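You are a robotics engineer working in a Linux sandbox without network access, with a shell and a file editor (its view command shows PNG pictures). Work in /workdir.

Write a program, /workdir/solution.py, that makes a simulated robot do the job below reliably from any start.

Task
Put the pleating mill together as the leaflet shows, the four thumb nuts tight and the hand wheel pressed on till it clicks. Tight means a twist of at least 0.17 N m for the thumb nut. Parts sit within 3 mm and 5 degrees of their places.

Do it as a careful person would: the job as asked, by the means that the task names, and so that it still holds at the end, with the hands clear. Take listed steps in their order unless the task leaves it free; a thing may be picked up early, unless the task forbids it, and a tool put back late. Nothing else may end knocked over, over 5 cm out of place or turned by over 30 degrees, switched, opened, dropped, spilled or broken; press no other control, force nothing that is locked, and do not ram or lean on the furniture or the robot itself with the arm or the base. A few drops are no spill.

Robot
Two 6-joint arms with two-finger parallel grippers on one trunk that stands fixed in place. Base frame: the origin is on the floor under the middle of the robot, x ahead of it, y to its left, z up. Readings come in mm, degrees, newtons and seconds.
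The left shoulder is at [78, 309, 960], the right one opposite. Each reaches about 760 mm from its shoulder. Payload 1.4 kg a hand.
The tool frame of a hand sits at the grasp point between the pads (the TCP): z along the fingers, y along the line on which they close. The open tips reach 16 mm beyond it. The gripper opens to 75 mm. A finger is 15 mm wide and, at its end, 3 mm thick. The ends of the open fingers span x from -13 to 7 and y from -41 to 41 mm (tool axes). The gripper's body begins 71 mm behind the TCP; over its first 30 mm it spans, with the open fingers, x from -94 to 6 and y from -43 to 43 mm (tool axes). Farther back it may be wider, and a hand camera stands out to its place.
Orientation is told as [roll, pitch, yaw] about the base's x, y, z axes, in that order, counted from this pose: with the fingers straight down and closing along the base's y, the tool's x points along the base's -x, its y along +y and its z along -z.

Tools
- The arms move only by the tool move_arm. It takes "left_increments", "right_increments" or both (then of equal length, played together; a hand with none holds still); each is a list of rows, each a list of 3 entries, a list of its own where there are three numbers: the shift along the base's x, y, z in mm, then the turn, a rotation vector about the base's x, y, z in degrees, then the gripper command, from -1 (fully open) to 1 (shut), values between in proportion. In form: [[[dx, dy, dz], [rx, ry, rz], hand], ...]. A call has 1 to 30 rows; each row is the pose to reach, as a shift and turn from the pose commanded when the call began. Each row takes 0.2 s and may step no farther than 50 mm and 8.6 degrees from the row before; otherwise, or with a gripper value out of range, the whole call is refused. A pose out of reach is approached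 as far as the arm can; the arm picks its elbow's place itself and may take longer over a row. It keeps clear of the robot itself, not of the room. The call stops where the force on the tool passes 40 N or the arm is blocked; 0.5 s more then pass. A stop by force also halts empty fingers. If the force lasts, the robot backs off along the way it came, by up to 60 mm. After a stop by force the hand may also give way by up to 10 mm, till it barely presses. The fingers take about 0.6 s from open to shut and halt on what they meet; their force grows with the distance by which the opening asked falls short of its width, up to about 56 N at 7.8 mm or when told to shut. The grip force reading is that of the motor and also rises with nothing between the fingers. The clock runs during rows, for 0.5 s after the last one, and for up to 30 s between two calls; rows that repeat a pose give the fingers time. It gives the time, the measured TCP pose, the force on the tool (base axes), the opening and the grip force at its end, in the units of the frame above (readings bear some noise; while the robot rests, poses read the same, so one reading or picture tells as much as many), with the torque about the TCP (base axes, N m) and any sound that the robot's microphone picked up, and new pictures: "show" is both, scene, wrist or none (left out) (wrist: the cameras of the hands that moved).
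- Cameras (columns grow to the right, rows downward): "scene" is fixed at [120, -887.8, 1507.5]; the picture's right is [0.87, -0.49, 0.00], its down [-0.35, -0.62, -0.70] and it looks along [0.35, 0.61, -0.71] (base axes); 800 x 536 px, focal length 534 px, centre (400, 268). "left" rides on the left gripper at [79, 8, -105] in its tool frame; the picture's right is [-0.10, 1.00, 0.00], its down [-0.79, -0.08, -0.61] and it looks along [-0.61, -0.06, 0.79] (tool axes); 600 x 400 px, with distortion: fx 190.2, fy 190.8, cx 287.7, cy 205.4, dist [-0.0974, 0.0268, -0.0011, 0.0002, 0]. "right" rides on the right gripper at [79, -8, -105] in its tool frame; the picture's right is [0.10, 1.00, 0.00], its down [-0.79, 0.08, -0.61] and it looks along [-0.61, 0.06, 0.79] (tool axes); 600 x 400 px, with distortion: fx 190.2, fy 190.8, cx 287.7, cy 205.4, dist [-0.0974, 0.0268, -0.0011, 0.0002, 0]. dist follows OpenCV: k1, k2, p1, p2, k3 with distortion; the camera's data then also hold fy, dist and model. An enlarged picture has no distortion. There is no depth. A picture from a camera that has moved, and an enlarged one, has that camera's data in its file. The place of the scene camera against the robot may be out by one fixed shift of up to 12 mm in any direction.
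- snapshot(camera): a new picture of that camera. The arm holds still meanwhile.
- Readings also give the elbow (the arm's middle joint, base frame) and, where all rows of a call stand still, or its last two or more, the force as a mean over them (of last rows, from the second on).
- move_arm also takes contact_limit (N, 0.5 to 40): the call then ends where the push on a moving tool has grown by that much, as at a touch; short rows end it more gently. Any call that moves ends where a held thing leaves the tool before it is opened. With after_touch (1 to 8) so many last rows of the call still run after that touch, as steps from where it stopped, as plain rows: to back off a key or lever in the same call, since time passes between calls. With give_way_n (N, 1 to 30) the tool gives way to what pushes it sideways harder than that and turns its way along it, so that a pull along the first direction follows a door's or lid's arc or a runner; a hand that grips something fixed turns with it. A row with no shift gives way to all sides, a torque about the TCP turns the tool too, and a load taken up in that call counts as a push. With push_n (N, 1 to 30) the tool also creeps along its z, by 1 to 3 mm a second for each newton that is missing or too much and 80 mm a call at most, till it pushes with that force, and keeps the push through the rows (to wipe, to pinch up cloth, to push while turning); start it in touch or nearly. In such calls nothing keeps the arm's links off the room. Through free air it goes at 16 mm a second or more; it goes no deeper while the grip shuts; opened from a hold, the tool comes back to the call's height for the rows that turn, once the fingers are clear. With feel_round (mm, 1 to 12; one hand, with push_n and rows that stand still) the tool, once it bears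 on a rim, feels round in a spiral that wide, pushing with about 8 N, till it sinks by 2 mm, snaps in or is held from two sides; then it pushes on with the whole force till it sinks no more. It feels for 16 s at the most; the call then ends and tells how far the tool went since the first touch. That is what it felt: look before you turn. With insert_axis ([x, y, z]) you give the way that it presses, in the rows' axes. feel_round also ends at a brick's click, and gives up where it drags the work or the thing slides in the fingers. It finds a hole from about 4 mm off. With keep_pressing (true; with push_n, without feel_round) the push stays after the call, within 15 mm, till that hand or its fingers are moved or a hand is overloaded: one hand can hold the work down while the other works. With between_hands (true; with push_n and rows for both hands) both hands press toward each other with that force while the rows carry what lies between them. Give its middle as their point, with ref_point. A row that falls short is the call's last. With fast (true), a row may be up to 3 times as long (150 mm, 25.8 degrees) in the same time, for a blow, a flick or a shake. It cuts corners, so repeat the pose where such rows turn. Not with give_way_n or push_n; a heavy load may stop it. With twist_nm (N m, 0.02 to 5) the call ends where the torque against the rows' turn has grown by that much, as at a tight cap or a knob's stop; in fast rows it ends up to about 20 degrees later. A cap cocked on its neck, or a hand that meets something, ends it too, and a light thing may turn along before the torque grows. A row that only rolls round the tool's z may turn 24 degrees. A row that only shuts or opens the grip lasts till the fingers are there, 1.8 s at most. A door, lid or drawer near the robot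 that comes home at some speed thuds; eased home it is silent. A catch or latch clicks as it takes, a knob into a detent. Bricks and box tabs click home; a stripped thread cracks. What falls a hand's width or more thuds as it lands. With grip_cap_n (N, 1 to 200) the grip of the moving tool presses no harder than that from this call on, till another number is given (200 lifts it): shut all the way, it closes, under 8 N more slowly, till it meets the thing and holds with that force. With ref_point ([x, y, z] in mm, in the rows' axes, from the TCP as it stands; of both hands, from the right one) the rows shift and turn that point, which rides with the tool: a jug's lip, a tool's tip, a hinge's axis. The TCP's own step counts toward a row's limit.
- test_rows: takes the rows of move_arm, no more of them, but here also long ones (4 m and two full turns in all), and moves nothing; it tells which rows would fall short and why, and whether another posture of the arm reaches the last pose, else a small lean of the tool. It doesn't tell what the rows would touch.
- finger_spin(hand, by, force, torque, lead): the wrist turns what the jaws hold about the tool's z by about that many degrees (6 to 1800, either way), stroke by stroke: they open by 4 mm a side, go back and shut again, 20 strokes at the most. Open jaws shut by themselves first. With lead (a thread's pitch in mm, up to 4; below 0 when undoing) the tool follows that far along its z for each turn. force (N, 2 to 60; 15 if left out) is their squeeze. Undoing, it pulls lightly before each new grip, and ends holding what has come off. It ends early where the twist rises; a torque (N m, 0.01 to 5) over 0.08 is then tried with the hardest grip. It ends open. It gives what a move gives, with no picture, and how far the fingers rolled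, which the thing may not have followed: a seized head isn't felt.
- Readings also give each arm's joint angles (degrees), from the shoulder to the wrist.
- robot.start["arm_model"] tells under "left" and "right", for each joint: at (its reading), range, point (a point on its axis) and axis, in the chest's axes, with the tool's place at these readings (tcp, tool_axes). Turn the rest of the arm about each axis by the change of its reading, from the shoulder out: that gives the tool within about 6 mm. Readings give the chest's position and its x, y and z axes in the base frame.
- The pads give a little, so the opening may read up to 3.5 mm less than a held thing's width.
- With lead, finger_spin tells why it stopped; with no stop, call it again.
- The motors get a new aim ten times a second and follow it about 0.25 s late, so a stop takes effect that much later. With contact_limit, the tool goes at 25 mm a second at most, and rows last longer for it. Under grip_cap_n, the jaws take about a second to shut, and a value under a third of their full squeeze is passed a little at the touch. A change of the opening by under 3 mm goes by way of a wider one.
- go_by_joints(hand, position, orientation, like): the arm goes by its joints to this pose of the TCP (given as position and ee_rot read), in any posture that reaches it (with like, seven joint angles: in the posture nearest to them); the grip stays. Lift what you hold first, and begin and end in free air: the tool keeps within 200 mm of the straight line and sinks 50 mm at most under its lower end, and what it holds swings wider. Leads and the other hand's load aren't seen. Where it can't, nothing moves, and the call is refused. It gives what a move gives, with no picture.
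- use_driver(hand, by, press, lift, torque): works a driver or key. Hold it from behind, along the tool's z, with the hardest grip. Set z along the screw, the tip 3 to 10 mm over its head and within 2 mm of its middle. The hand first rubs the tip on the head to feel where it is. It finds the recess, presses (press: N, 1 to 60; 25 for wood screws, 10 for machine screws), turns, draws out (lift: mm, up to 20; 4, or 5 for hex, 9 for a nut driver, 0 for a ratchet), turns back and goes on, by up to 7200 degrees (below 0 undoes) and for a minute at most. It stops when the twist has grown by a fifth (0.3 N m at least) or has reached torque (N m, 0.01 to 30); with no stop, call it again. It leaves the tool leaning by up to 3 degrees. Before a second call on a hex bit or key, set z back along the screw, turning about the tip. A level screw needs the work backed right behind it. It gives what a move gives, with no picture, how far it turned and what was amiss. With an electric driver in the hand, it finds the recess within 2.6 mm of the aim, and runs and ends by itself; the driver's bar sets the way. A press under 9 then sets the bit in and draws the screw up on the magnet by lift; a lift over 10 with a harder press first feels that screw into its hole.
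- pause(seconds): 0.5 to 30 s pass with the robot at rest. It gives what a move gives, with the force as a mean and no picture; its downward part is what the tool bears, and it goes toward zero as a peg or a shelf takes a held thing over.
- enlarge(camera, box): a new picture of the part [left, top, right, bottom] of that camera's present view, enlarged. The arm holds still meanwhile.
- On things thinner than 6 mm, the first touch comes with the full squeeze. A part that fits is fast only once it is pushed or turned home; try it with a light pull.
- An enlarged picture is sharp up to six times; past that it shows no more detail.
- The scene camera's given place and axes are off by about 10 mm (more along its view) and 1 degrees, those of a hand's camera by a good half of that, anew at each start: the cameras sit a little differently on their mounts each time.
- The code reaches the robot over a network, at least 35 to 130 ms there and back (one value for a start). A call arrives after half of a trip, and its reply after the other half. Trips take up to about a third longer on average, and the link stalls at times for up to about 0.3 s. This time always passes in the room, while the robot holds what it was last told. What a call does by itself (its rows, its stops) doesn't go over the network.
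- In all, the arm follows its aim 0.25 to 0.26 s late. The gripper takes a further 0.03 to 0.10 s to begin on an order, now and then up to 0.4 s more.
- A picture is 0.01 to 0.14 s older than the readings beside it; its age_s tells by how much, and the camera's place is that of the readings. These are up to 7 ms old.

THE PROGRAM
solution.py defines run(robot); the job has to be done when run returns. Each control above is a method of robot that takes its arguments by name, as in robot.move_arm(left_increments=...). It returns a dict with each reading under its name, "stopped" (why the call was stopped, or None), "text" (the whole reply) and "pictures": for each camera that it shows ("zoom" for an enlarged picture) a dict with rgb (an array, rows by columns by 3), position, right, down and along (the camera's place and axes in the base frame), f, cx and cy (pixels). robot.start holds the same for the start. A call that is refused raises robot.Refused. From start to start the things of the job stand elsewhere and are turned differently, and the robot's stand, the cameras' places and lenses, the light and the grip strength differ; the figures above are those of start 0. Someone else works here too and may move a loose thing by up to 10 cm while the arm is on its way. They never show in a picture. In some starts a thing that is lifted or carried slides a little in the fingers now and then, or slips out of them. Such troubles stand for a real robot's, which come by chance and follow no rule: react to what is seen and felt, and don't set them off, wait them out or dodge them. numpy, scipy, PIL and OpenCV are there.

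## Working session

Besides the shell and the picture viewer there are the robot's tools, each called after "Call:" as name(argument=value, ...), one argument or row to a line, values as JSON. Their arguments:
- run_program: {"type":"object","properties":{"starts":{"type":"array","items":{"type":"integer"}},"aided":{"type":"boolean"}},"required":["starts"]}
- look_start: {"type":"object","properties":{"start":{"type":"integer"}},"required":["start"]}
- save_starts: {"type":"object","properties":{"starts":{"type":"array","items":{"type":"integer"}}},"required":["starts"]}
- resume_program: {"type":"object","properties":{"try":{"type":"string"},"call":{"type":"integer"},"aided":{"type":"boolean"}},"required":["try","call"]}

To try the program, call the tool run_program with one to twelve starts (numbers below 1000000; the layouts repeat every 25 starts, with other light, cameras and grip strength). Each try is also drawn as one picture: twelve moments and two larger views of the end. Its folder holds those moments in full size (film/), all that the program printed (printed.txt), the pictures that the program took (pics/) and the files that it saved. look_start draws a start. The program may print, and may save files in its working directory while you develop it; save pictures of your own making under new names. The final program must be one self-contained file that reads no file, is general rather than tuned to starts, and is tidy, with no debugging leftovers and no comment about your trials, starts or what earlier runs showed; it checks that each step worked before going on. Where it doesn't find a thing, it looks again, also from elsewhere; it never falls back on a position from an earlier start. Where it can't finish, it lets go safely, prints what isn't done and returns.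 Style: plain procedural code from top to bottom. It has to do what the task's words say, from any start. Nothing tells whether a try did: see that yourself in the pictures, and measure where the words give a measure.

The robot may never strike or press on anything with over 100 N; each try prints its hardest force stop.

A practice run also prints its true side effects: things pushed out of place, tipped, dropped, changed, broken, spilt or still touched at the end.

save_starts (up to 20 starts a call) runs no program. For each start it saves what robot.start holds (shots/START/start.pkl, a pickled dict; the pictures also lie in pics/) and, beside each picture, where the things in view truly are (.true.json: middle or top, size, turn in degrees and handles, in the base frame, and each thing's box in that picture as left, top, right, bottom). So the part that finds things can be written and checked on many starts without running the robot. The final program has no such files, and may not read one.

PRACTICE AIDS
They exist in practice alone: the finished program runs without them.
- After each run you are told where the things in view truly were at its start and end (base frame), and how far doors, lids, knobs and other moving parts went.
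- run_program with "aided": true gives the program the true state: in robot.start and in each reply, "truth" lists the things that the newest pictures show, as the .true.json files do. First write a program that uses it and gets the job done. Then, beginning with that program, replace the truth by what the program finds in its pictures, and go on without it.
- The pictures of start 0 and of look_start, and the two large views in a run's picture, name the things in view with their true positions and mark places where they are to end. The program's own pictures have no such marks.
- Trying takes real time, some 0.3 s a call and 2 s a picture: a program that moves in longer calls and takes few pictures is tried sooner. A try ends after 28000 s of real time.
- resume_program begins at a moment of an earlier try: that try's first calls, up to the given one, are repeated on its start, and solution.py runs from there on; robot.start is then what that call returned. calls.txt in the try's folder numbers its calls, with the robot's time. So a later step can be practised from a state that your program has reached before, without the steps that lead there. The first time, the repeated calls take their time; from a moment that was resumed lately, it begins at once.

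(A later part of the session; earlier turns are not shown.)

View /workdir/pics/m.png

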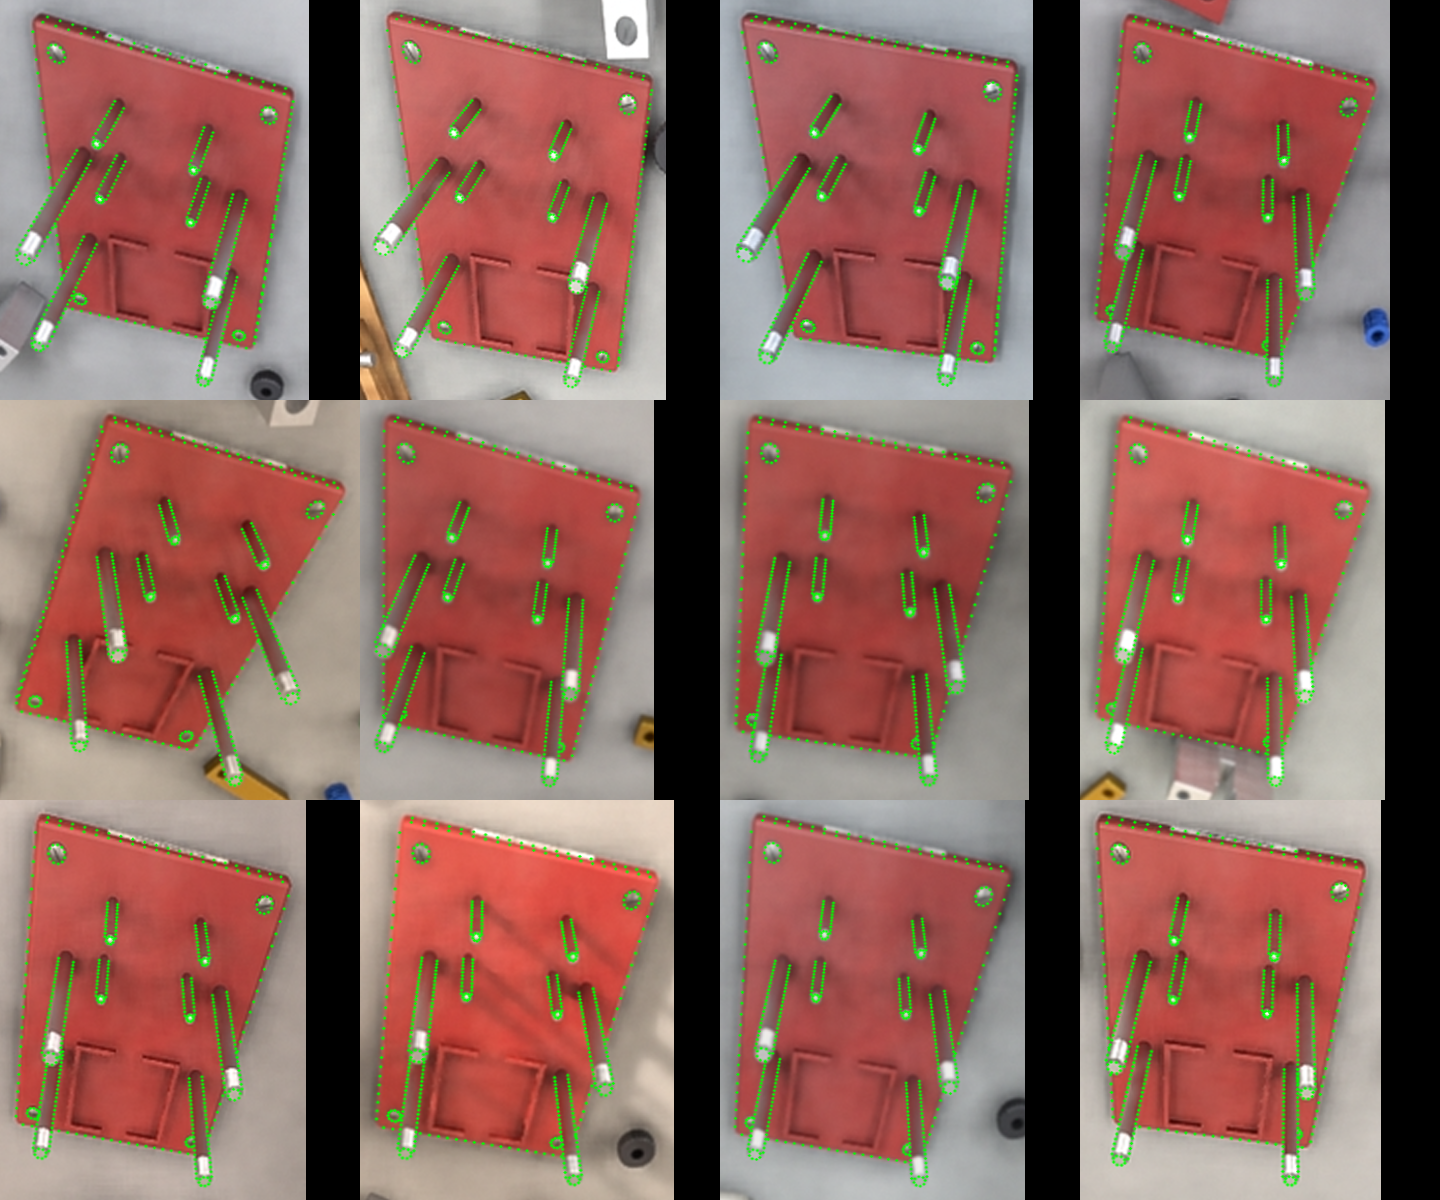

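Call:
run_program(
  starts=[1,4,9,11],
)

```text
start 1: the program ran to its end; ended at 0 s after 1 calls; force stops 0; side effects: none; picture: runs/007_start1/film.png
truly, at the start (base frame, mm): steel roller middle [614.0, -340.0, 743.0], turned 14.0 degrees; brass roller middle [669.0, -325.0, 745.0], turned 9.0 degrees; slotted cheek middle [578.0, 142.0, 749.0], turned -101.0 degrees; pressure bar middle [653.0, -207.0, 726.0], turned -144.0 degrees; side guide middle [477.0, -11.0, 728.0], turned -95.0 degrees; slotted cheek middle [370.0, -134.0, 749.0], turned 102.0 degrees; pressure bar middle [552.0, -43.0, 726.0], turned 108.0 degrees; side guide middle [435.0, 48.0, 728.0], turned 134.0 degrees; feed block middle [657.0, 24.0, 738.0], turned -115.0 degrees; catch tray middle [535.0, -470.0, 731.0], turned -92.0 degrees; top plate middle [447.0, -583.0, 732.0], turned -103.0 degrees; die spring middle [532.0, 62.0, 730.0], turned -128.0 degrees; die spring middle [497.0, 224.0, 730.0], turned -172.0 degrees; die spring middle [341.0, -240.0, 730.0], turned -82.0 degrees; die spring middle [332.0, -77.0, 730.0], turned 60.0 degrees; hand wheel middle [550.0, -342.0, 747.0], turned 120.0 degrees
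truly, at the end (base frame, mm): steel roller middle [614.0, -340.0, 743.0], turned 14.0 degrees; brass roller middle [669.0, -325.0, 745.0], turned 9.0 degrees; slotted cheek middle [578.0, 142.0, 749.0], turned -101.0 degrees; pressure bar middle [653.0, -207.0, 726.0], turned -144.0 degrees; side guide middle [477.0, -11.0, 728.0], turned -95.0 degrees; slotted cheek middle [370.0, -134.0, 749.0], turned 102.0 degrees; pressure bar middle [552.0, -43.0, 726.0], turned 108.0 degrees; side guide middle [435.0, 48.0, 728.0], turned 134.0 degrees; feed block middle [657.0, 24.0, 738.0], turned -115.0 degrees; catch tray middle [535.0, -470.0, 731.0], turned -92.0 degrees; top plate middle [447.0, -583.0, 732.0], turned -103.0 degrees; die spring middle [532.0, 62.0, 730.0], turned -128.0 degrees; die spring middle [497.0, 224.0, 730.0], turned -172.0 degrees; die spring middle [341.0, -240.0, 730.0], turned -82.0 degrees; die spring middle [332.0, -77.0, 730.0], turned 60.0 degrees; hand wheel middle [550.0, -342.0, 747.0], turned 120.0 degrees
Traceback (most recent call last):
  File "solution.py", line 949, in run
    _run(robot)
    ~~~~^^^^^^^
  File "solution.py", line 905, in run
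    views = [look_at_fingers(hand)]
             ~~~~~~~~~~~~~~~^^^^^^
  File "solution.py", line 898, in look_at_fingers
    return enlarged(hand, np.array([-0.62, -0.29, 0.62, 0.54]) * lens['f'] + [lens['cx'], lens['cy']] * 2)
  File "solution.py", line 941, in enlarged
    v = _enlarged(hand, box)
  File "solution.py", line 731, in enlarged
    view.update(by=hand, joints=read_joints(hand), opening=opening_of(hand))
                                ~~~~~~~~~~~^^^^^^
  File "solution.py", line 175, in read_joints
    return joints_for(hand, read_pose(hand, job['reply']))[0]
                            ~~~~~~~~~^^^^^^^^^^^^^^^^^^^^
  File "solution.py", line 170, in read_pose
    turned = Rotation.from_euler('xyz', reply[hand + '_ee_rot'], degrees=True).as_matrix()
                                        ~~~~~^^^^^^^^^^^^^^^^^^
KeyError: 'left_ee_rot'
wall 2 cpu 1 views 0

start 4: the program ran to its end; ended at 0 s after 1 calls; force stops 0; side effects: none; picture: runs/007_start4/film.png
truly, at the start (base frame, mm): steel roller middle [559.0, -219.0, 743.0], turned 6.0 degrees; brass roller middle [616.0, -211.0, 745.0], turned 1.0 degrees; slotted cheek middle [430.0, 259.0, 749.0], turned -82.0 degrees; pressure bar middle [433.0, 182.0, 726.0], turned 129.0 degrees; side guide middle [487.0, 322.0, 728.0], turned -118.0 degrees; slotted cheek middle [360.0, 14.0, 749.0], turned 106.0 degrees; pressure bar middle [610.0, 137.0, 726.0], turned 160.0 degrees; side guide middle [536.0, 205.0, 728.0], turned 15.0 degrees; feed block middle [596.0, 384.0, 738.0], turned 58.0 degrees; catch tray middle [644.0, -71.0, 731.0], turned 102.0 degrees; top plate middle [397.0, -276.0, 732.0], turned -177.0 degrees; die spring middle [436.0, 413.0, 730.0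], turned -149.0 degrees; die spring middle [473.0, -93.0, 730.0], turned 159.0 degrees; die spring middle [708.0, 136.0, 730.0], turned -22.0 degrees; die spring middle [603.0, 205.0, 730.0], turned 70.0 degrees; hand wheel middle [496.0, -212.0, 747.0], turned 112.0 degrees
truly, at the end (base frame, mm): steel roller middle [559.0, -219.0, 743.0], turned 6.0 degrees; brass roller middle [616.0, -211.0, 745.0], turned 1.0 degrees; slotted cheek middle [430.0, 259.0, 749.0], turned -82.0 degrees; pressure bar middle [433.0, 182.0, 726.0], turned 129.0 degrees; side guide middle [487.0, 322.0, 728.0], turned -118.0 degrees; slotted cheek middle [360.0, 14.0, 749.0], turned 106.0 degrees; pressure bar middle [610.0, 137.0, 726.0], turned 160.0 degrees; side guide middle [536.0, 205.0, 728.0], turned 15.0 degrees; feed block middle [596.0, 384.0, 738.0], turned 58.0 degrees; catch tray middle [644.0, -71.0, 731.0], turned 102.0 degrees; top plate middle [397.0, -276.0, 732.0], turned -177.0 degrees; die spring middle [436.0, 413.0, 730.0], turned -149.0 degrees; die spring middle [473.0, -93.0, 730.0], turned 159.0 degrees; die spring middle [708.0, 136.0, 730.0], turned -22.0 degrees; die spring middle [603.0, 205.0, 730.0], turned 70.0 degrees; hand wheel middle [496.0, -212.0, 747.0], turned 112.0 degrees
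Traceback (most recent call last):
  File "solution.py", line 949, in run
    _run(robot)
    ~~~~^^^^^^^
  File "solution.py", line 905, in run
    views = [look_at_fingers(hand)]
             ~~~~~~~~~~~~~~~^^^^^^
  File "solution.py", line 898, in look_at_fingers
    return enlarged(hand, np.array([-0.62, -0.29, 0.62, 0.54]) * lens['f'] + [lens['cx'], lens['cy']] * 2)
  File "solution.py", line 941, in enlarged
    v = _enlarged(hand, box)
  File "solution.py", line 731, in enlarged
    view.update(by=hand, joints=read_joints(hand), opening=opening_of(hand))
                                ~~~~~~~~~~~^^^^^^
  File "solution.py", line 175, in read_joints
    return joints_for(hand, read_pose(hand, job['reply']))[0]
                            ~~~~~~~~~^^^^^^^^^^^^^^^^^^^^
  File "solution.py", line 170, in read_pose
    turned = Rotation.from_euler('xyz', reply[hand + '_ee_rot'], degrees=True).as_matrix()
                                        ~~~~~^^^^^^^^^^^^^^^^^^
KeyError: 'left_ee_rot'
wall 2 cpu 1 views 0

start 9: the program ran to its end; ended at 0 s after 1 calls; force stops 0; side effects: none; picture: runs/007_start9/film.png
truly, at the start (base frame, mm): steel roller middle [528.0, -317.0, 743.0], turned 21.0 degrees; brass roller middle [581.0, -294.0, 745.0], turned 16.0 degrees; slotted cheek middle [398.0, 153.0, 749.0], turned -169.0 degrees; pressure bar middle [489.0, 141.0, 726.0], turned -157.0 degrees; side guide middle [661.0, 40.0, 728.0], turned 66.0 degrees; slotted cheek middle [687.0, -149.0, 749.0], turned -111.0 degrees; pressure bar middle [539.0, 342.0, 726.0], turned -97.0 degrees; side guide middle [545.0, 226.0, 728.0], turned -96.0 degrees; feed block middle [671.0, 187.0, 738.0], turned -1.0 degrees; catch tray middle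 [400.0, -495.0, 731.0], turned -158.0 degrees; top plate middle [353.0, -325.0, 732.0], turned 100.0 degrees; die spring middle [440.0, 291.0, 730.0], turned -154.0 degrees; die spring middle [340.0, 59.0, 730.0], turned 118.0 degrees; die spring middle [648.0, -25.0, 730.0], turned 39.0 degrees; die spring middle [405.0, 289.0, 730.0], turned -113.0 degrees; hand wheel middle [465.0, -327.0, 747.0], turned 127.0 degrees
truly, at the end (base frame, mm): steel roller middle [528.0, -317.0, 743.0], turned 21.0 degrees; brass roller middle [581.0, -294.0, 745.0], turned 16.0 degrees; slotted cheek middle [398.0, 153.0, 749.0], turned -169.0 degrees; pressure bar middle [489.0, 141.0, 726.0], turned -157.0 degrees; side guide middle [661.0, 40.0, 728.0], turned 66.0 degrees; slotted cheek middle [687.0, -149.0, 749.0], turned -111.0 degrees; pressure bar middle [539.0, 342.0, 726.0], turned -97.0 degrees; side guide middle [545.0, 226.0, 728.0], turned -96.0 degrees; feed block middle [671.0, 187.0, 738.0], turned -1.0 degrees; catch tray middle [400.0, -495.0, 731.0], turned -158.0 degrees; top plate middle [353.0, -325.0, 732.0], turned 100.0 degrees; die spring middle [440.0, 291.0, 730.0], turned -154.0 degrees; die spring middle [340.0, 59.0, 730.0], turned 118.0 degrees; die spring middle [648.0, -25.0, 730.0], turned 39.0 degrees; die spring middle [405.0, 289.0, 730.0], turned -113.0 degrees; hand wheel middle [465.0, -327.0, 747.0], turned 127.0 degrees
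Traceback (most recent call last):
  File "solution.py", line 949, in run
    _run(robot)
    ~~~~^^^^^^^
  File "solution.py", line 905, in run
    views = [look_at_fingers(hand)]
             ~~~~~~~~~~~~~~~^^^^^^
  File "solution.py", line 898, in look_at_fingers
    return enlarged(hand, np.array([-0.62, -0.29, 0.62, 0.54]) * lens['f'] + [lens['cx'], lens['cy']] * 2)
  File "solution.py", line 941, in enlarged
    v = _enlarged(hand, box)
  File "solution.py", line 731, in enlarged
    view.update(by=hand, joints=read_joints(hand), opening=opening_of(hand))
                                ~~~~~~~~~~~^^^^^^
  File "solution.py", line 175, in read_joints
    return joints_for(hand, read_pose(hand, job['reply']))[0]
                            ~~~~~~~~~^^^^^^^^^^^^^^^^^^^^
  File "solution.py", line 170, in read_pose
    turned = Rotation.from_euler('xyz', reply[hand + '_ee_rot'], degrees=True).as_matrix()
                                        ~~~~~^^^^^^^^^^^^^^^^^^
KeyError: 'left_ee_rot'
wall 2 cpu 1 views 0

start 11: the program ran to its end; ended at 0 s after 1 calls; force stops 0; side effects: none; picture: runs/007_start11/film.png
truly, at the start (base frame, mm): steel roller middle [542.0, -357.0, 743.0], turned 7.0 degrees; brass roller middle [599.0, -347.0, 745.0], turned 2.0 degrees; slotted cheek middle [560.0, 31.0, 749.0], turned -16.0 degrees; pressure bar middle [631.0, 53.0, 726.0], turned -10.0 degrees; side guide middle [618.0, 213.0, 728.0], turned -138.0 degrees; slotted cheek middle [710.0, 178.0, 749.0], turned 22.0 degrees; pressure bar middle [439.0, 147.0, 726.0], turned 62.0 degrees; side guide middle [422.0, 50.0, 728.0], turned 109.0 degrees; feed block middle [486.0, 269.0, 738.0], turned 30.0 degrees; catch tray middle [523.0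, -244.0, 731.0], turned 96.0 degrees; top plate middle [541.0, -576.0, 732.0], turned -10.0 degrees; die spring middle [392.0, 88.0, 730.0], turned -100.0 degrees; die spring middle [514.0, 132.0, 730.0], turned -119.0 degrees; die spring middle [584.0, 134.0, 730.0], turned -165.0 degrees; die spring middle [437.0, -145.0, 730.0], turned -46.0 degrees; hand wheel middle [479.0, -351.0, 747.0], turned 113.0 degrees
truly, at the end (base frame, mm): steel roller middle [542.0, -357.0, 743.0], turned 7.0 degrees; brass roller middle [599.0, -347.0, 745.0], turned 2.0 degrees; slotted cheek middle [560.0, 31.0, 749.0], turned -16.0 degrees; pressure bar middle [631.0, 53.0, 726.0], turned -10.0 degrees; side guide middle [618.0, 213.0, 728.0], turned -138.0 degrees; slotted cheek middle [710.0, 178.0, 749.0], turned 22.0 degrees; pressure bar middle [439.0, 147.0, 726.0], turned 62.0 degrees; side guide middle [422.0, 50.0, 728.0], turned 109.0 degrees; feed block middle [486.0, 269.0, 738.0], turned 30.0 degrees; catch tray middle [523.0, -244.0, 731.0], turned 96.0 degrees; top plate middle [541.0, -576.0, 732.0], turned -10.0 degrees; die spring middle [392.0, 88.0, 730.0], turned -100.0 degrees; die spring middle [514.0, 132.0, 730.0], turned -119.0 degrees; die spring middle [584.0, 134.0, 730.0], turned -165.0 degrees; die spring middle [437.0, -145.0, 730.0], turned -46.0 degrees; hand wheel middle [479.0, -351.0, 747.0], turned 113.0 degrees
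Traceback (most recent call last):
  File "solution.py", line 949, in run
    _run(robot)
    ~~~~^^^^^^^
  File "solution.py", line 905, in run
    views = [look_at_fingers(hand)]
             ~~~~~~~~~~~~~~~^^^^^^
  File "solution.py", line 898, in look_at_fingers
    return enlarged(hand, np.array([-0.62, -0.29, 0.62, 0.54]) * lens['f'] + [lens['cx'], lens['cy']] * 2)
  File "solution.py", line 941, in enlarged
    v = _enlarged(hand, box)
  File "solution.py", line 731, in enlarged
    view.update(by=hand, joints=read_joints(hand), opening=opening_of(hand))
                                ~~~~~~~~~~~^^^^^^
  File "solution.py", line 175, in read_joints
    return joints_for(hand, read_pose(hand, job['reply']))[0]
                            ~~~~~~~~~^^^^^^^^^^^^^^^^^^^^
  File "solution.py", line 170, in read_pose
    turned = Rotation.from_euler('xyz', reply[hand + '_ee_rot'], degrees=True).as_matrix()
                                        ~~~~~^^^^^^^^^^^^^^^^^^
KeyError: 'left_ee_rot'
wall 2 cpu 1 views 0
```

```bash
cd /workdir && ls && cat build.py && cat dev/hooks.py && cat src/a_math.py src/b_arms.py
```

```text
build.py
dev
ls_truth.py
pics
runs
shots
solution.py
src
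start0
"""python build.py [final] [extra dev files...] -> solution.py"""
import glob, sys, re
final = 'final' in sys.argv
text = '\n\n'.join(open(f).read().strip('\n') + '\n' for f in sorted(glob.glob('/workdir/src/[a-z]_*.py')))
if final:
    text = ''.join(l for l in text.splitlines(True) if not l.rstrip().endswith('# dev'))
else:
    for f in sys.argv[1:]: text += '\n\n' + open(f).read()
    text += open('/workdir/dev/hooks.py').read()
compile(text, 'solution.py', 'exec')
open('/workdir/solution.py', 'w').write(text)
print(len(text.splitlines()), 'lines')


# ---- development hooks
import pickle, time, traceback
np.set_printoptions(precision=2, suppress=True, linewidth=200)
LOG = {'views': [], 'states': []}
_T0 = time.time()
def say(*a):
    print('%4.0f' % job['reply']['t'], *[('%.2f' % x if isinstance(x, (float, np.floating)) else x) for x in a])
_enlarged = enlarged
def enlarged(hand, box):
    v = _enlarged(hand, box)
    m = {k: v[k] for k in ('T', 'f', 'cx', 'cy', 'by', 'joints', 'opening', 'tool')}
    m.update(t=job['reply']['t'], n=len(LOG['views']), truth=job['reply'].get('truth'), things=[dict(t) for t in job.get('things', [])], held=arms[hand]['held'] and dict(arms[hand]['held']), mill=job.get('mill'))
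    LOG['views'].append(m); v['n'] = m['n']
    return v
_run = run
def run(robot):
    try:
        _run(robot)
    except Exception:
        traceback.print_exc()
    LOG.update(arms=arms, job={k: v for k, v in job.items() if k not in ('robot', 'reply')})
    pickle.dump(LOG, open('log.pkl', 'wb'))
    print('wall %.0f cpu %.0f views %d' % (time.time() - _T0, time.process_time(), len(LOG['views'])))
import numpy as np
import cv2
from scipy.optimize import least_squares
from scipy.spatial import ConvexHull
from scipy.spatial.transform import Rotation


# ---------------------------------------------------------------- poses (4 x 4, mm and degrees)

def turn(vector):
    return cv2.Rodrigues(np.radians(np.asarray(vector, float)))[0]


def turn_of(R):
    return np.degrees(Rotation.from_matrix(R[:3, :3]).as_rotvec())


def rx(angle):
    return turn([angle, 0, 0])


def ry(angle):
    return turn([0, angle, 0])


def rz(angle):
    return turn([0, 0, angle])


def pose(p=(0, 0, 0), R=None):
    T = np.eye(4)
    T[:3, 3] = p
    if R is not None:
        T[:3, :3] = R
    return T


def inv(T):
    return pose(-T[:3, :3].T @ T[:3, 3], T[:3, :3].T)


def apply(T, points):
    return np.asarray(points, float) @ T[:3, :3].T + T[:3, 3]


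def shifted(T, d):
    return pose(T[:3, 3] + d, T[:3, :3])


def nudged(T, x):
    """T shifted by x[:3] and turned by x[3:], both in its own axes."""
    return T @ pose(x[:3], turn(x[3:]))


def offset(A, B):
    """The nudge that takes A to B."""
    D = inv(A) @ B
    return np.r_[D[:3, 3], turn_of(D)]


def norm(v):
    return np.linalg.norm(v, axis=-1)


def unit(v):
    return v / np.maximum(norm(v), 1e-9)[..., None]


def wrap(angle, period=360):
    return (angle + period / 2) % period - period / 2


def yaw_of(T):
    return np.degrees(np.arctan2(T[1, 0] - T[0, 1], T[0, 0] + T[1, 1]))


def lean_of(T):
    return np.degrees(np.arccos(np.clip(T[2, 2], -1, 1)))


def box_corners(low, high):
    return np.array([[x, y, z] for x in (low[0], high[0]) for y in (low[1], high[1]) for z in (low[2], high[2])], float)


# ---------------------------------------------------------------- the arms
# The readings come from the motors. The true joint angles differ from them by an offset and by a sag
# under gravity, which are found from pictures; all poses below are true ones unless they are called read.

HANDS = ('right', 'left')
SIDE = {'left': 1, 'right': -1}
LIMITS = np.array([[-148, 173], [-88, 118], [2, 175], [-88, 88], [2, 178], [-118, 118]], float)
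DOWN = np.diag([-1.0, 1.0, -1.0])
WRIST_TO_TCP = np.array([44, 0, 166.3])
UPPER_ARM, FOREARM, FOREARM_BEND = 264.0, np.hypot(245, 60), np.degrees(np.arctan2(60, 245))
FRICTION_LAG = np.array([0.11, 0.27, 0.12, 0.17, 0.1, 0.1])
FULL_OPENING = 75.0

job = {}
arms = {}


def tool_turn(yaw, tilt, lean=0.0):
    """Fingers down, then tilted forward about the line on which they close, leaned along it, and yawed."""
    return rz(yaw) @ rx(lean) @ ry(-tilt) @ DOWN


def arm_axis(hand):
    return np.array([60.0, 300.0 * SIDE[hand], 960.0])


def bearing(hand, p):
    d = np.asarray(p)[:2] - arm_axis(hand)[:2]
    return np.degrees(np.arctan2(d[1], d[0]))


def chain(hand, q):
    """The tool's pose at these joint angles, and the moments of the arm's weight about joints 2 to 5."""
    s, first = SIDE[hand], rz(-SIDE[hand] * q[0])
    shoulder = arm_axis(hand) + 20 * first[:, 0]
    elbow = shoulder + first @ ry(q[1]) @ [0, 0, UPPER_ARM]
    knuckle = elbow + first @ ry(q[1] + q[2] - 90) @ [245, 0, 60]
    link = first @ ry(q[1] + q[2] + q[3] - 180)
    wrist = knuckle - 74 * link[:, 2]
    R = link @ rx(s * (q[4] - 90)) @ rz(s * q[5]) @ DOWN
    points, masses = np.array([shoulder, elbow, knuckle, wrist, wrist + 60 * R[:, 2]]), np.array([0, 1.15, 0.7, 0.5, 0.8])
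    levers = [masses[k + 1:] @ (points[k + 1:] - points[k]) for k in range(4)]
    axes = [first[:, 1]] * 3 + [s * link[:, 0]]
    moments = [(lever[0] * axis[1] - lever[1] * axis[0]) / 100 for lever, axis in zip(levers, axes)]
    return pose(wrist + R @ WRIST_TO_TCP, R), np.array([0] + moments + [0])


def joints_for(hand, T):
    """The joint angles for one pose or a stack of them, and by how much the arm could stretch farther."""
    s, R = SIDE[hand], T[..., :3, :3]
    wrist = T[..., :3, 3] - R @ WRIST_TO_TCP - arm_axis(hand)
    yaw = np.arctan2(wrist[..., 1], wrist[..., 0])
    c, n, M = np.cos(yaw)[..., None], np.sin(yaw)[..., None], R @ DOWN
    ahead, aside, up = c * M[..., 0, :] + n * M[..., 1, :], c * M[..., 1, :] - n * M[..., 0, :], M[..., 2, :]
    pitch = np.arctan2(ahead[..., 2], up[..., 2])
    out, high = norm(wrist[..., :2]) - 20 + 74 * np.sin(pitch), wrist[..., 2] + 74 * np.cos(pitch)
    stretch = np.hypot(out, high)
    fold = np.arccos(np.clip((stretch ** 2 - UPPER_ARM ** 2 - FOREARM ** 2) / (2 * UPPER_ARM * FOREARM), -1, 1))
    rise = np.arctan2(out, high) - np.arctan2(FOREARM * np.sin(fold), UPPER_ARM + FOREARM * np.cos(fold))
    angles = [-s * yaw, rise, fold, pitch - rise - fold, -s * np.arcsin(np.clip(aside[..., 2], -1, 1)),
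              s * np.arctan2(aside[..., 0], aside[..., 1])]
    q = np.degrees(np.stack(angles, -1)) + [0, 0, FOREARM_BEND, 180 - FOREARM_BEND, 90, 0]
    return q, UPPER_ARM + FOREARM - stretch


def bent(hand, q, errors=None):
    """The true joint angles where the motors read q."""
    errors = arms[hand]['errors'] if errors is None else errors
    return q + errors[:6] + np.r_[0, errors[6:10], 0] * chain(hand, q)[1]


def motor_joints(hand, T):
    q = joints_for(hand, T)[0]
    return 2 * q - bent(hand, 2 * q - bent(hand, q))


def room_to_move(hand, T):
    """At least 0 where the arm reaches the pose or poses T with something to spare."""
    q, slack = joints_for(hand, T)
    q = q - arms[hand]['errors'][:6]
    spare = np.minimum(q - LIMITS[:, 0], LIMITS[:, 1] - q).min(-1) - 4
    return np.minimum(np.minimum(spare, slack - 4), q[..., 2] - FOREARM_BEND - 12)


def read_pose(hand, reply):
    turned = Rotation.from_euler('xyz', reply[hand + '_ee_rot'], degrees=True).as_matrix()
    return pose(reply[hand + '_position'], turned @ DOWN)


def read_joints(hand):
    return joints_for(hand, read_pose(hand, job['reply']))[0]


def tool_pose(hand):
    return chain(hand, bent(hand, read_joints(hand)))[0]


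def opening_of(hand):
    return job['reply'][hand + '_grip_width']


def take_stock(hand):
    """Count the next rows from where the arm has come to rest."""
    arm = arms[hand]
    arm['joints'] = read_joints(hand)
    arm['aim'] = chain(hand, arm['joints'] + FRICTION_LAG * arm['lag'])[0]


def start_arms(robot):
    job.update(robot=robot, reply=robot.start)
    for hand in HANDS:
        arms[hand] = {'errors': np.zeros(16), 'lag': np.zeros(6), 'opening': FULL_OPENING, 'held': None}
        take_stock(hand)


def between(A, B, share):
    """A pose on the way from A to B; the wrist goes straight, which keeps it within reach."""
    R = turn(turn_of(B[:3, :3] @ A[:3, :3].T) * share) @ A[:3, :3]
    a, b = apply(A, -WRIST_TO_TCP), apply(B, -WRIST_TO_TCP)
    return pose(a + (b - a) * share + R @ WRIST_TO_TCP, R)


def by_joints(hand, A, B, share):
    a, b = joints_for(hand, A)[0], joints_for(hand, B)[0]
    return chain(hand, a + (b - a) * share)[0]


def distance(A, B):
    return norm(A[:3, 3] - B[:3, 3]), norm(turn_of(A[:3, :3] @ B[:3, :3].T))


def steps_along(hand, poses, step, swing=7.0):
    """The poses after the first, with so many put between them that no step is too long."""
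    result = []
    for A, B in zip(poses[:-1], poses[1:]):
        wide = max(distance(A, B)[1], abs(joints_for(hand, A)[0][5] - joints_for(hand, B)[0][5])) > 120
        count = 1
        while True:
            leg = [by_joints(hand, A, B, k / count) if wide else between(A, B, k / count) for k in range(count + 1)]
            longest = np.max([distance(a, b) for a, b in zip(leg[:-1], leg[1:])], 0) / [step, swing]
            if longest.max() <= 1.001 or count > 200:
                break
            count = max(count + 1, int(count * longest.max()), 8 * wide)
        result += leg[1:]
    return result


def send(hand, rows, **options):
    reply = job['robot'].move_arm(**{hand + '_increments': rows}, show='none', **options)
    job['reply'] = reply
    return reply


def grip_value(opening):
    return float(np.clip(1 - 2 * opening / FULL_OPENING, -1, 1))


def move(hand, poses, step=42.0, swing=7.0, rest=0, opening=None, pressing=False, **options):
    """Takes the tool through the poses; gives the reason if it was stopped.

    Each joint is told to go farther than it should by what friction holds it back. With pressing, the tool
    may be held up by what it touches, and the next move starts from what it was told, not from where it is."""
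    arm = arms[hand]
    arm['opening'] = arm['opening'] if opening is None else opening
    path = steps_along(hand, [chain(hand, bent(hand, arm['joints']))[0]] + list(poses), step, swing)
    path += path[-1:] * rest
    for first in range(0, len(path), 30):
        rows, start = [], arm['aim']
        for T in path[first:first + 30]:
            q = motor_joints(hand, T)
            arm['lag'] = np.clip(arm['lag'] + (q - arm['joints']) / 0.04, -1, 1)
            arm['joints'], arm['aim'] = q, chain(hand, q + FRICTION_LAG * arm['lag'])[0]
            shift, swung = arm['aim'][:3, 3] - start[:3, 3], turn_of(arm['aim'][:3, :3] @ start[:3, :3].T)
            rows.append([shift.tolist(), swung.tolist(), grip_value(arm['opening'])])
        stopped = send(hand, rows, **options)['stopped']
        if stopped:
            take_stock(hand)
            return stopped
    if not pressing:
        take_stock(hand)
    return None


def set_opening(hand, opening, **options):
    arms[hand]['opening'] = opening
    return send(hand, [[[0, 0, 0], [0, 0, 0], grip_value(opening)]], **options)['stopped']
```

```bash
cd /workdir && cat src/c_shapes.py src/d_vision.py
```

```text
# ---------------------------------------------------------------- shapes
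# A shape has edge samples (point, tangent, radius: a radius other than 0 stands for the outline of a
# cylinder round that point) and convex solids, which hide edges and which the hand must keep clear of.

def new_shape():
    return {'edges': np.zeros((0, 7)), 'solids': [], 'corners': np.zeros((0, 3))}


def add_line(shape, a, b, radius=0.0, gap=3.0):
    a, b = np.array(a, float), np.array(b, float)
    n = max(1, int(round(norm(b - a) / gap)))
    points = a + (b - a) * ((np.arange(n) + 0.5) / n)[:, None]
    for r in {radius, -radius}:
        rows = np.c_[points, np.tile(unit(b - a), (n, 1)), np.full(n, r)]
        shape['edges'] = np.vstack([shape['edges'], rows])


def ring(centre, radius, n, axis=2):
    a = (np.arange(n) + 0.5) * 2 * np.pi / n
    return np.array(centre, float) + radius * np.roll(np.c_[np.cos(a), np.sin(a), 0 * a], axis - 2, 1)


def add_circle(shape, centre, radius, axis=2, gap=2.2):
    n = max(8, int(round(2 * np.pi * radius / gap)))
    points = ring(centre, radius, n, axis)
    tangents = np.cross(np.eye(3)[axis], points - centre) / radius
    shape['edges'] = np.vstack([shape['edges'], np.c_[points, tangents, np.zeros(n)]])


def add_solid(shape, points):
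    hull = ConvexHull(points)
    shape['solids'].append(np.unique(np.round(hull.equations, 5), axis=0))
    shape['corners'] = np.vstack([shape['corners'], np.asarray(points)[hull.vertices]])


def add_loop(shape, points, radius=0.0, gap=3.0):
    for a, b in zip(points, np.roll(points, -1, 0)):
        add_line(shape, a, b, radius, gap)


def rectangle(x0, x1, y0, y1, z):
    return np.array([[x0, y0, z], [x1, y0, z], [x1, y1, z], [x0, y1, z]], float)


def add_box(shape, low, high, gap=3.0):
    bottom, top = (rectangle(low[0], high[0], low[1], high[1], z) for z in (low[2], high[2]))
    add_loop(shape, bottom, gap=gap)
    add_loop(shape, top, gap=gap)
    for a, b in zip(bottom, top):
        add_line(shape, a, b, gap=gap)
    add_solid(shape, box_corners(low, high))


def add_rod(shape, start, length, radius, axis=2, ends=(0, 1), gap=3.0):
    start = np.array(start, float)
    tips = [start, start + length * np.eye(3)[axis]]
    add_line(shape, tips[0], tips[1], radius, gap)
    for k in ends:
        add_circle(shape, tips[k], radius, axis)
    add_solid(shape, np.vstack([ring(p, radius, 8 if radius < 6 else 14, axis) for p in tips]))


# ---------------------------------------------------------------- fitting shapes to pictures
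# A view is a picture without distortion: rgb, tone (what edges are sought in), T (camera pose), f, cx, cy.

def make_view(rgb, T, f, cx, cy):
    tone = cv2.GaussianBlur(np.sqrt(rgb.astype(np.float32) + 12) * 16, (0, 0), 0.7)
    return {'rgb': rgb, 'tone': tone, 'T': T, 'f': f, 'cx': cx, 'cy': cy}


def project(view, points):
    c = apply(inv(view['T']), points)
    return c[..., :2] / np.maximum(c[..., 2:], 1) * view['f'] + [view['cx'] - 0.5, view['cy'] - 0.5]


def rays(view, pixels):
    xy = (np.asarray(pixels, float) - [view['cx'] - 0.5, view['cy'] - 0.5]) / view['f']
    return np.concatenate([xy, np.ones_like(xy[..., :1])], -1) @ view['T'][:3, :3].T


def on_plane(view, pixels, height):
    d, eye = rays(view, pixels), view['T'][:3, 3]
    return eye + d * ((height - eye[2]) / np.minimum(d[..., 2:], -1e-3))


def in_picture(view, pixels, margin=3):
    height, width = view['rgb'].shape[:2]
    return np.all((pixels > margin) & (pixels < [width - 1 - margin, height - 1 - margin]), -1)


def sample(image, pixels):
    pixels = np.ascontiguousarray(pixels, np.float32)
    return cv2.remap(image, pixels, None, cv2.INTER_LINEAR, borderMode=cv2.BORDER_REPLICATE)


def hidden(eye, points, things, grow=-0.35):
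    """Which points a solid of things, a list of (shape, pose), hides from the eye."""
    result = np.zeros(len(points), bool)
    for shape, T in things:
        if not shape['solids']:
            continue
        back = inv(T)
        start, path = apply(back, eye), (points - eye) @ T[:3, :3]
        middle = shape['corners'].mean(0)
        along = np.clip(path @ (middle - start) / norm(path) ** 2, 0, 1)
        near = np.flatnonzero(norm(start + path * along[:, None] - middle) < norm(shape['corners'] - middle).max() + 3)
        for planes in shape['solids'] if len(near) else ():
            depth = planes[:, :3] @ start + planes[:, 3] - grow
            rate = path[near] @ planes[:, :3].T
            cross = -depth / np.where(np.abs(rate) < 1e-9, 1e-9, rate)
            enter = np.where(rate < -1e-9, cross, 0).max(1)
            leave = np.where(rate >= -1e-9, cross, 1).min(1)
            result[near] |= np.maximum(enter, 0) < np.minimum(leave, 1)
    return result


def outline(view, edges, T):
    """The edge samples in space as this view sees them, their pixels and the picture's normals there."""
    points, tangents, radius = apply(T, edges[:, :3]), edges[:, 3:6] @ T[:3, :3].T, edges[:, 6:7]
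    to_eye = view['T'][:3, 3] - points
    to_eye -= tangents * np.sum(to_eye * tangents, 1, keepdims=True)
    share = np.clip(np.abs(radius) / np.maximum(norm(to_eye), 1e-6)[:, None], 0, 1)
    to_eye = unit(to_eye)
    points = points + radius * np.sqrt(1 - share ** 2) * np.cross(tangents, to_eye) + np.abs(radius) * share * to_eye
    pixels = project(view, points)
    along = unit(project(view, points + 0.2 * tangents) - pixels)
    return points, pixels, np.c_[-along[:, 1], along[:, 0]]


def seen_edges(view, shape, T, others=()):
    points, pixels, _ = outline(view, shape['edges'], T)
    eye = view['T'][:3, 3]
    keep = np.flatnonzero(in_picture(view, pixels) & ((points - eye) @ view['T'][:3, 2] > 15))
    keep = keep[~hidden(eye, points[keep], [(shape, T)] + list(others))]
    if 'hand' in view:
        keep = keep[~hidden(eye, points[keep], view['hand'], 0.6)]
    return keep


def edge_profiles(view, pixels, normals, reach):
    """Edge strength across each sample, in steps of half a pixel."""
    steps = np.arange(-reach - 1, reach + 1.01, 0.5)
    grid = pixels[:, None] + steps[None, :, None] * normals[:, None]
    side = np.c_[normals[:, 1], -normals[:, 0]][:, None] * 1.2
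    tone = (sample(view['tone'], grid - side) + sample(view['tone'], grid) + sample(view['tone'], grid + side)) / 3
    return steps[1:-1], norm(tone[:, 2:] - tone[:, :-2])


def find_edges(view, pixels, normals, reach):
    """How far along its normal the likeliest edge lies from each sample, and how sure that is."""
    steps, g = edge_profiles(view, pixels, normals, np.ceil(reach))
    inner = g[:, 1:-1]
    peaks = (inner >= g[:, :-2]) & (inner > g[:, 2:])
    merit = peaks * inner / (inner + 25) * np.exp(-(steps[1:-1] / (0.8 * reach)) ** 2)
    k, rows = merit.argmax(1) + 1, np.arange(len(g))
    before, top, after = g[rows, k - 1], g[rows, k], g[rows, k + 1]
    fine = np.clip(0.5 * (before - after) / np.minimum(before - 2 * top + after, -1e-6), -0.5, 0.5)
    return steps[k] + 0.5 * fine, (merit.max(1) > 0) * top ** 2 / (top ** 2 + 64)


def pixel_rates(view, points, normals, T):
    """Pixels along the normal for each mm and degree by which the pose T is nudged."""
    c = apply(inv(view['T']), points)
    by_point = np.c_[normals, -np.sum(normals * c[:, :2], 1) / c[:, 2]] * (view['f'] / c[:, 2:])
    by_point = by_point @ view['T'][:3, :3].T @ T[:3, :3]
    return np.c_[by_point, np.radians(np.cross(apply(inv(T), points), by_point))]


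def fit_shape(views, shape, T, spread, others=(), reaches=(8, 6, 4, 3, 2, 2, 2), prior=None):
    """The pose that lays the shape's edges on the pictures' edges; it is expected within spread of prior.

    Gives the pose, the share of the visible samples that lie on an edge, and their number."""
    prior = T if prior is None else prior
    shapes = shape if isinstance(shape, list) else [shape] * len(views)
    stiffness = np.diag(1 / np.square(spread)) if np.ndim(spread) == 1 else spread
    share, count = 0.0, 0
    for k, reach in enumerate(reaches):
        if k % 3 == 0:
            edges = [one['edges'][seen_edges(view, one, T, others)] for view, one in zip(views, shapes)]
        rates, gaps, sure = [], [], []
        for view, part in zip(views, edges):
            if len(part):
                points, pixels, normals = outline(view, part, T)
                gap, weight = find_edges(view, pixels, normals, reach)
                rates.append(pixel_rates(view, points, normals, T))
                gaps.append(gap)
                sure.append(weight)
        if not rates:
            return T, 0.0, 0
        rates, gaps, sure = np.vstack(rates), np.concatenate(gaps), np.concatenate(sure)
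        step, pull = np.zeros(6), offset(T, prior)
        for scale in (0.6, 0.4, 0.3, 0.25):
            weight = 0.6 * sure / (1 + ((gaps - rates @ step) / (scale * reach)) ** 2) ** 2
            step = np.linalg.solve(rates.T @ (rates * weight[:, None]) + stiffness, rates.T @ (weight * gaps) + stiffness @ pull)
        T = nudged(T, step)
        share, count = np.mean(sure * np.exp(-(gaps - rates @ step) ** 2 / 1.5)), len(gaps)
    return T, share, count


def edge_strength(view):
    """For each pixel, how surely an edge of each of 8 directions passes there."""
    if 'strength' not in view:
        gx, gy = (cv2.Sobel(view['tone'], cv2.CV_32F, *d, scale=0.125) for d in ((1, 0), (0, 1)))
        a, b, c = (gx * gx).sum(2), (gx * gy).sum(2), (gy * gy).sum(2)
        size, angle = a + c, 0.5 * np.arctan2(2 * b, a - c)
        around = cv2.blur(size / (size + 50), (15, 15))
        layers = [size / (size + 50) * np.cos(angle - k * np.pi / 8) ** 8 - 0.3 * around for k in range(8)]
        view['strength'] = {0: np.array(layers, np.float32)}
    return view['strength']


def match_poses(view, shape, T, moves, others=(), slack=1, limit=140):
    """How well the shape's edges match if T is shifted by each of moves (base axes)."""
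    strength = edge_strength(view)
    if slack not in strength:
        disc = cv2.getStructuringElement(cv2.MORPH_ELLIPSE, (2 * slack + 1,) * 2)
        strength[slack] = np.array([cv2.blur(cv2.dilate(layer, disc), (slack + 1 | 1,) * 2) for layer in strength[0]])
    edges = shape['edges'][seen_edges(view, shape, T, others)]
    if len(edges) < 8:
        return np.zeros(len(moves))
    edges = edges[np.linspace(0, len(edges) - 1, min(limit, len(edges))).astype(int)]
    points, _, normals = outline(view, edges, T)
    layer = np.round(np.arctan2(normals[:, 1], normals[:, 0]) * 8 / np.pi).astype(int) % 8
    pixels = project(view, points[None] + moves[:, None])
    inside = in_picture(view, pixels, 0)
    u, v = np.where(inside[..., None], np.round(pixels), 0).astype(int).transpose(2, 0, 1)
    return (strength[slack][layer, v, u] * inside).mean(1)


def grid(*ranges):
    return np.stack(np.meshgrid(*ranges, indexing='ij'), -1).reshape(-1, len(ranges))


def span(half, step):
    n = int(np.ceil(half / step))
    return np.arange(-n, n + 1) * float(step)
```

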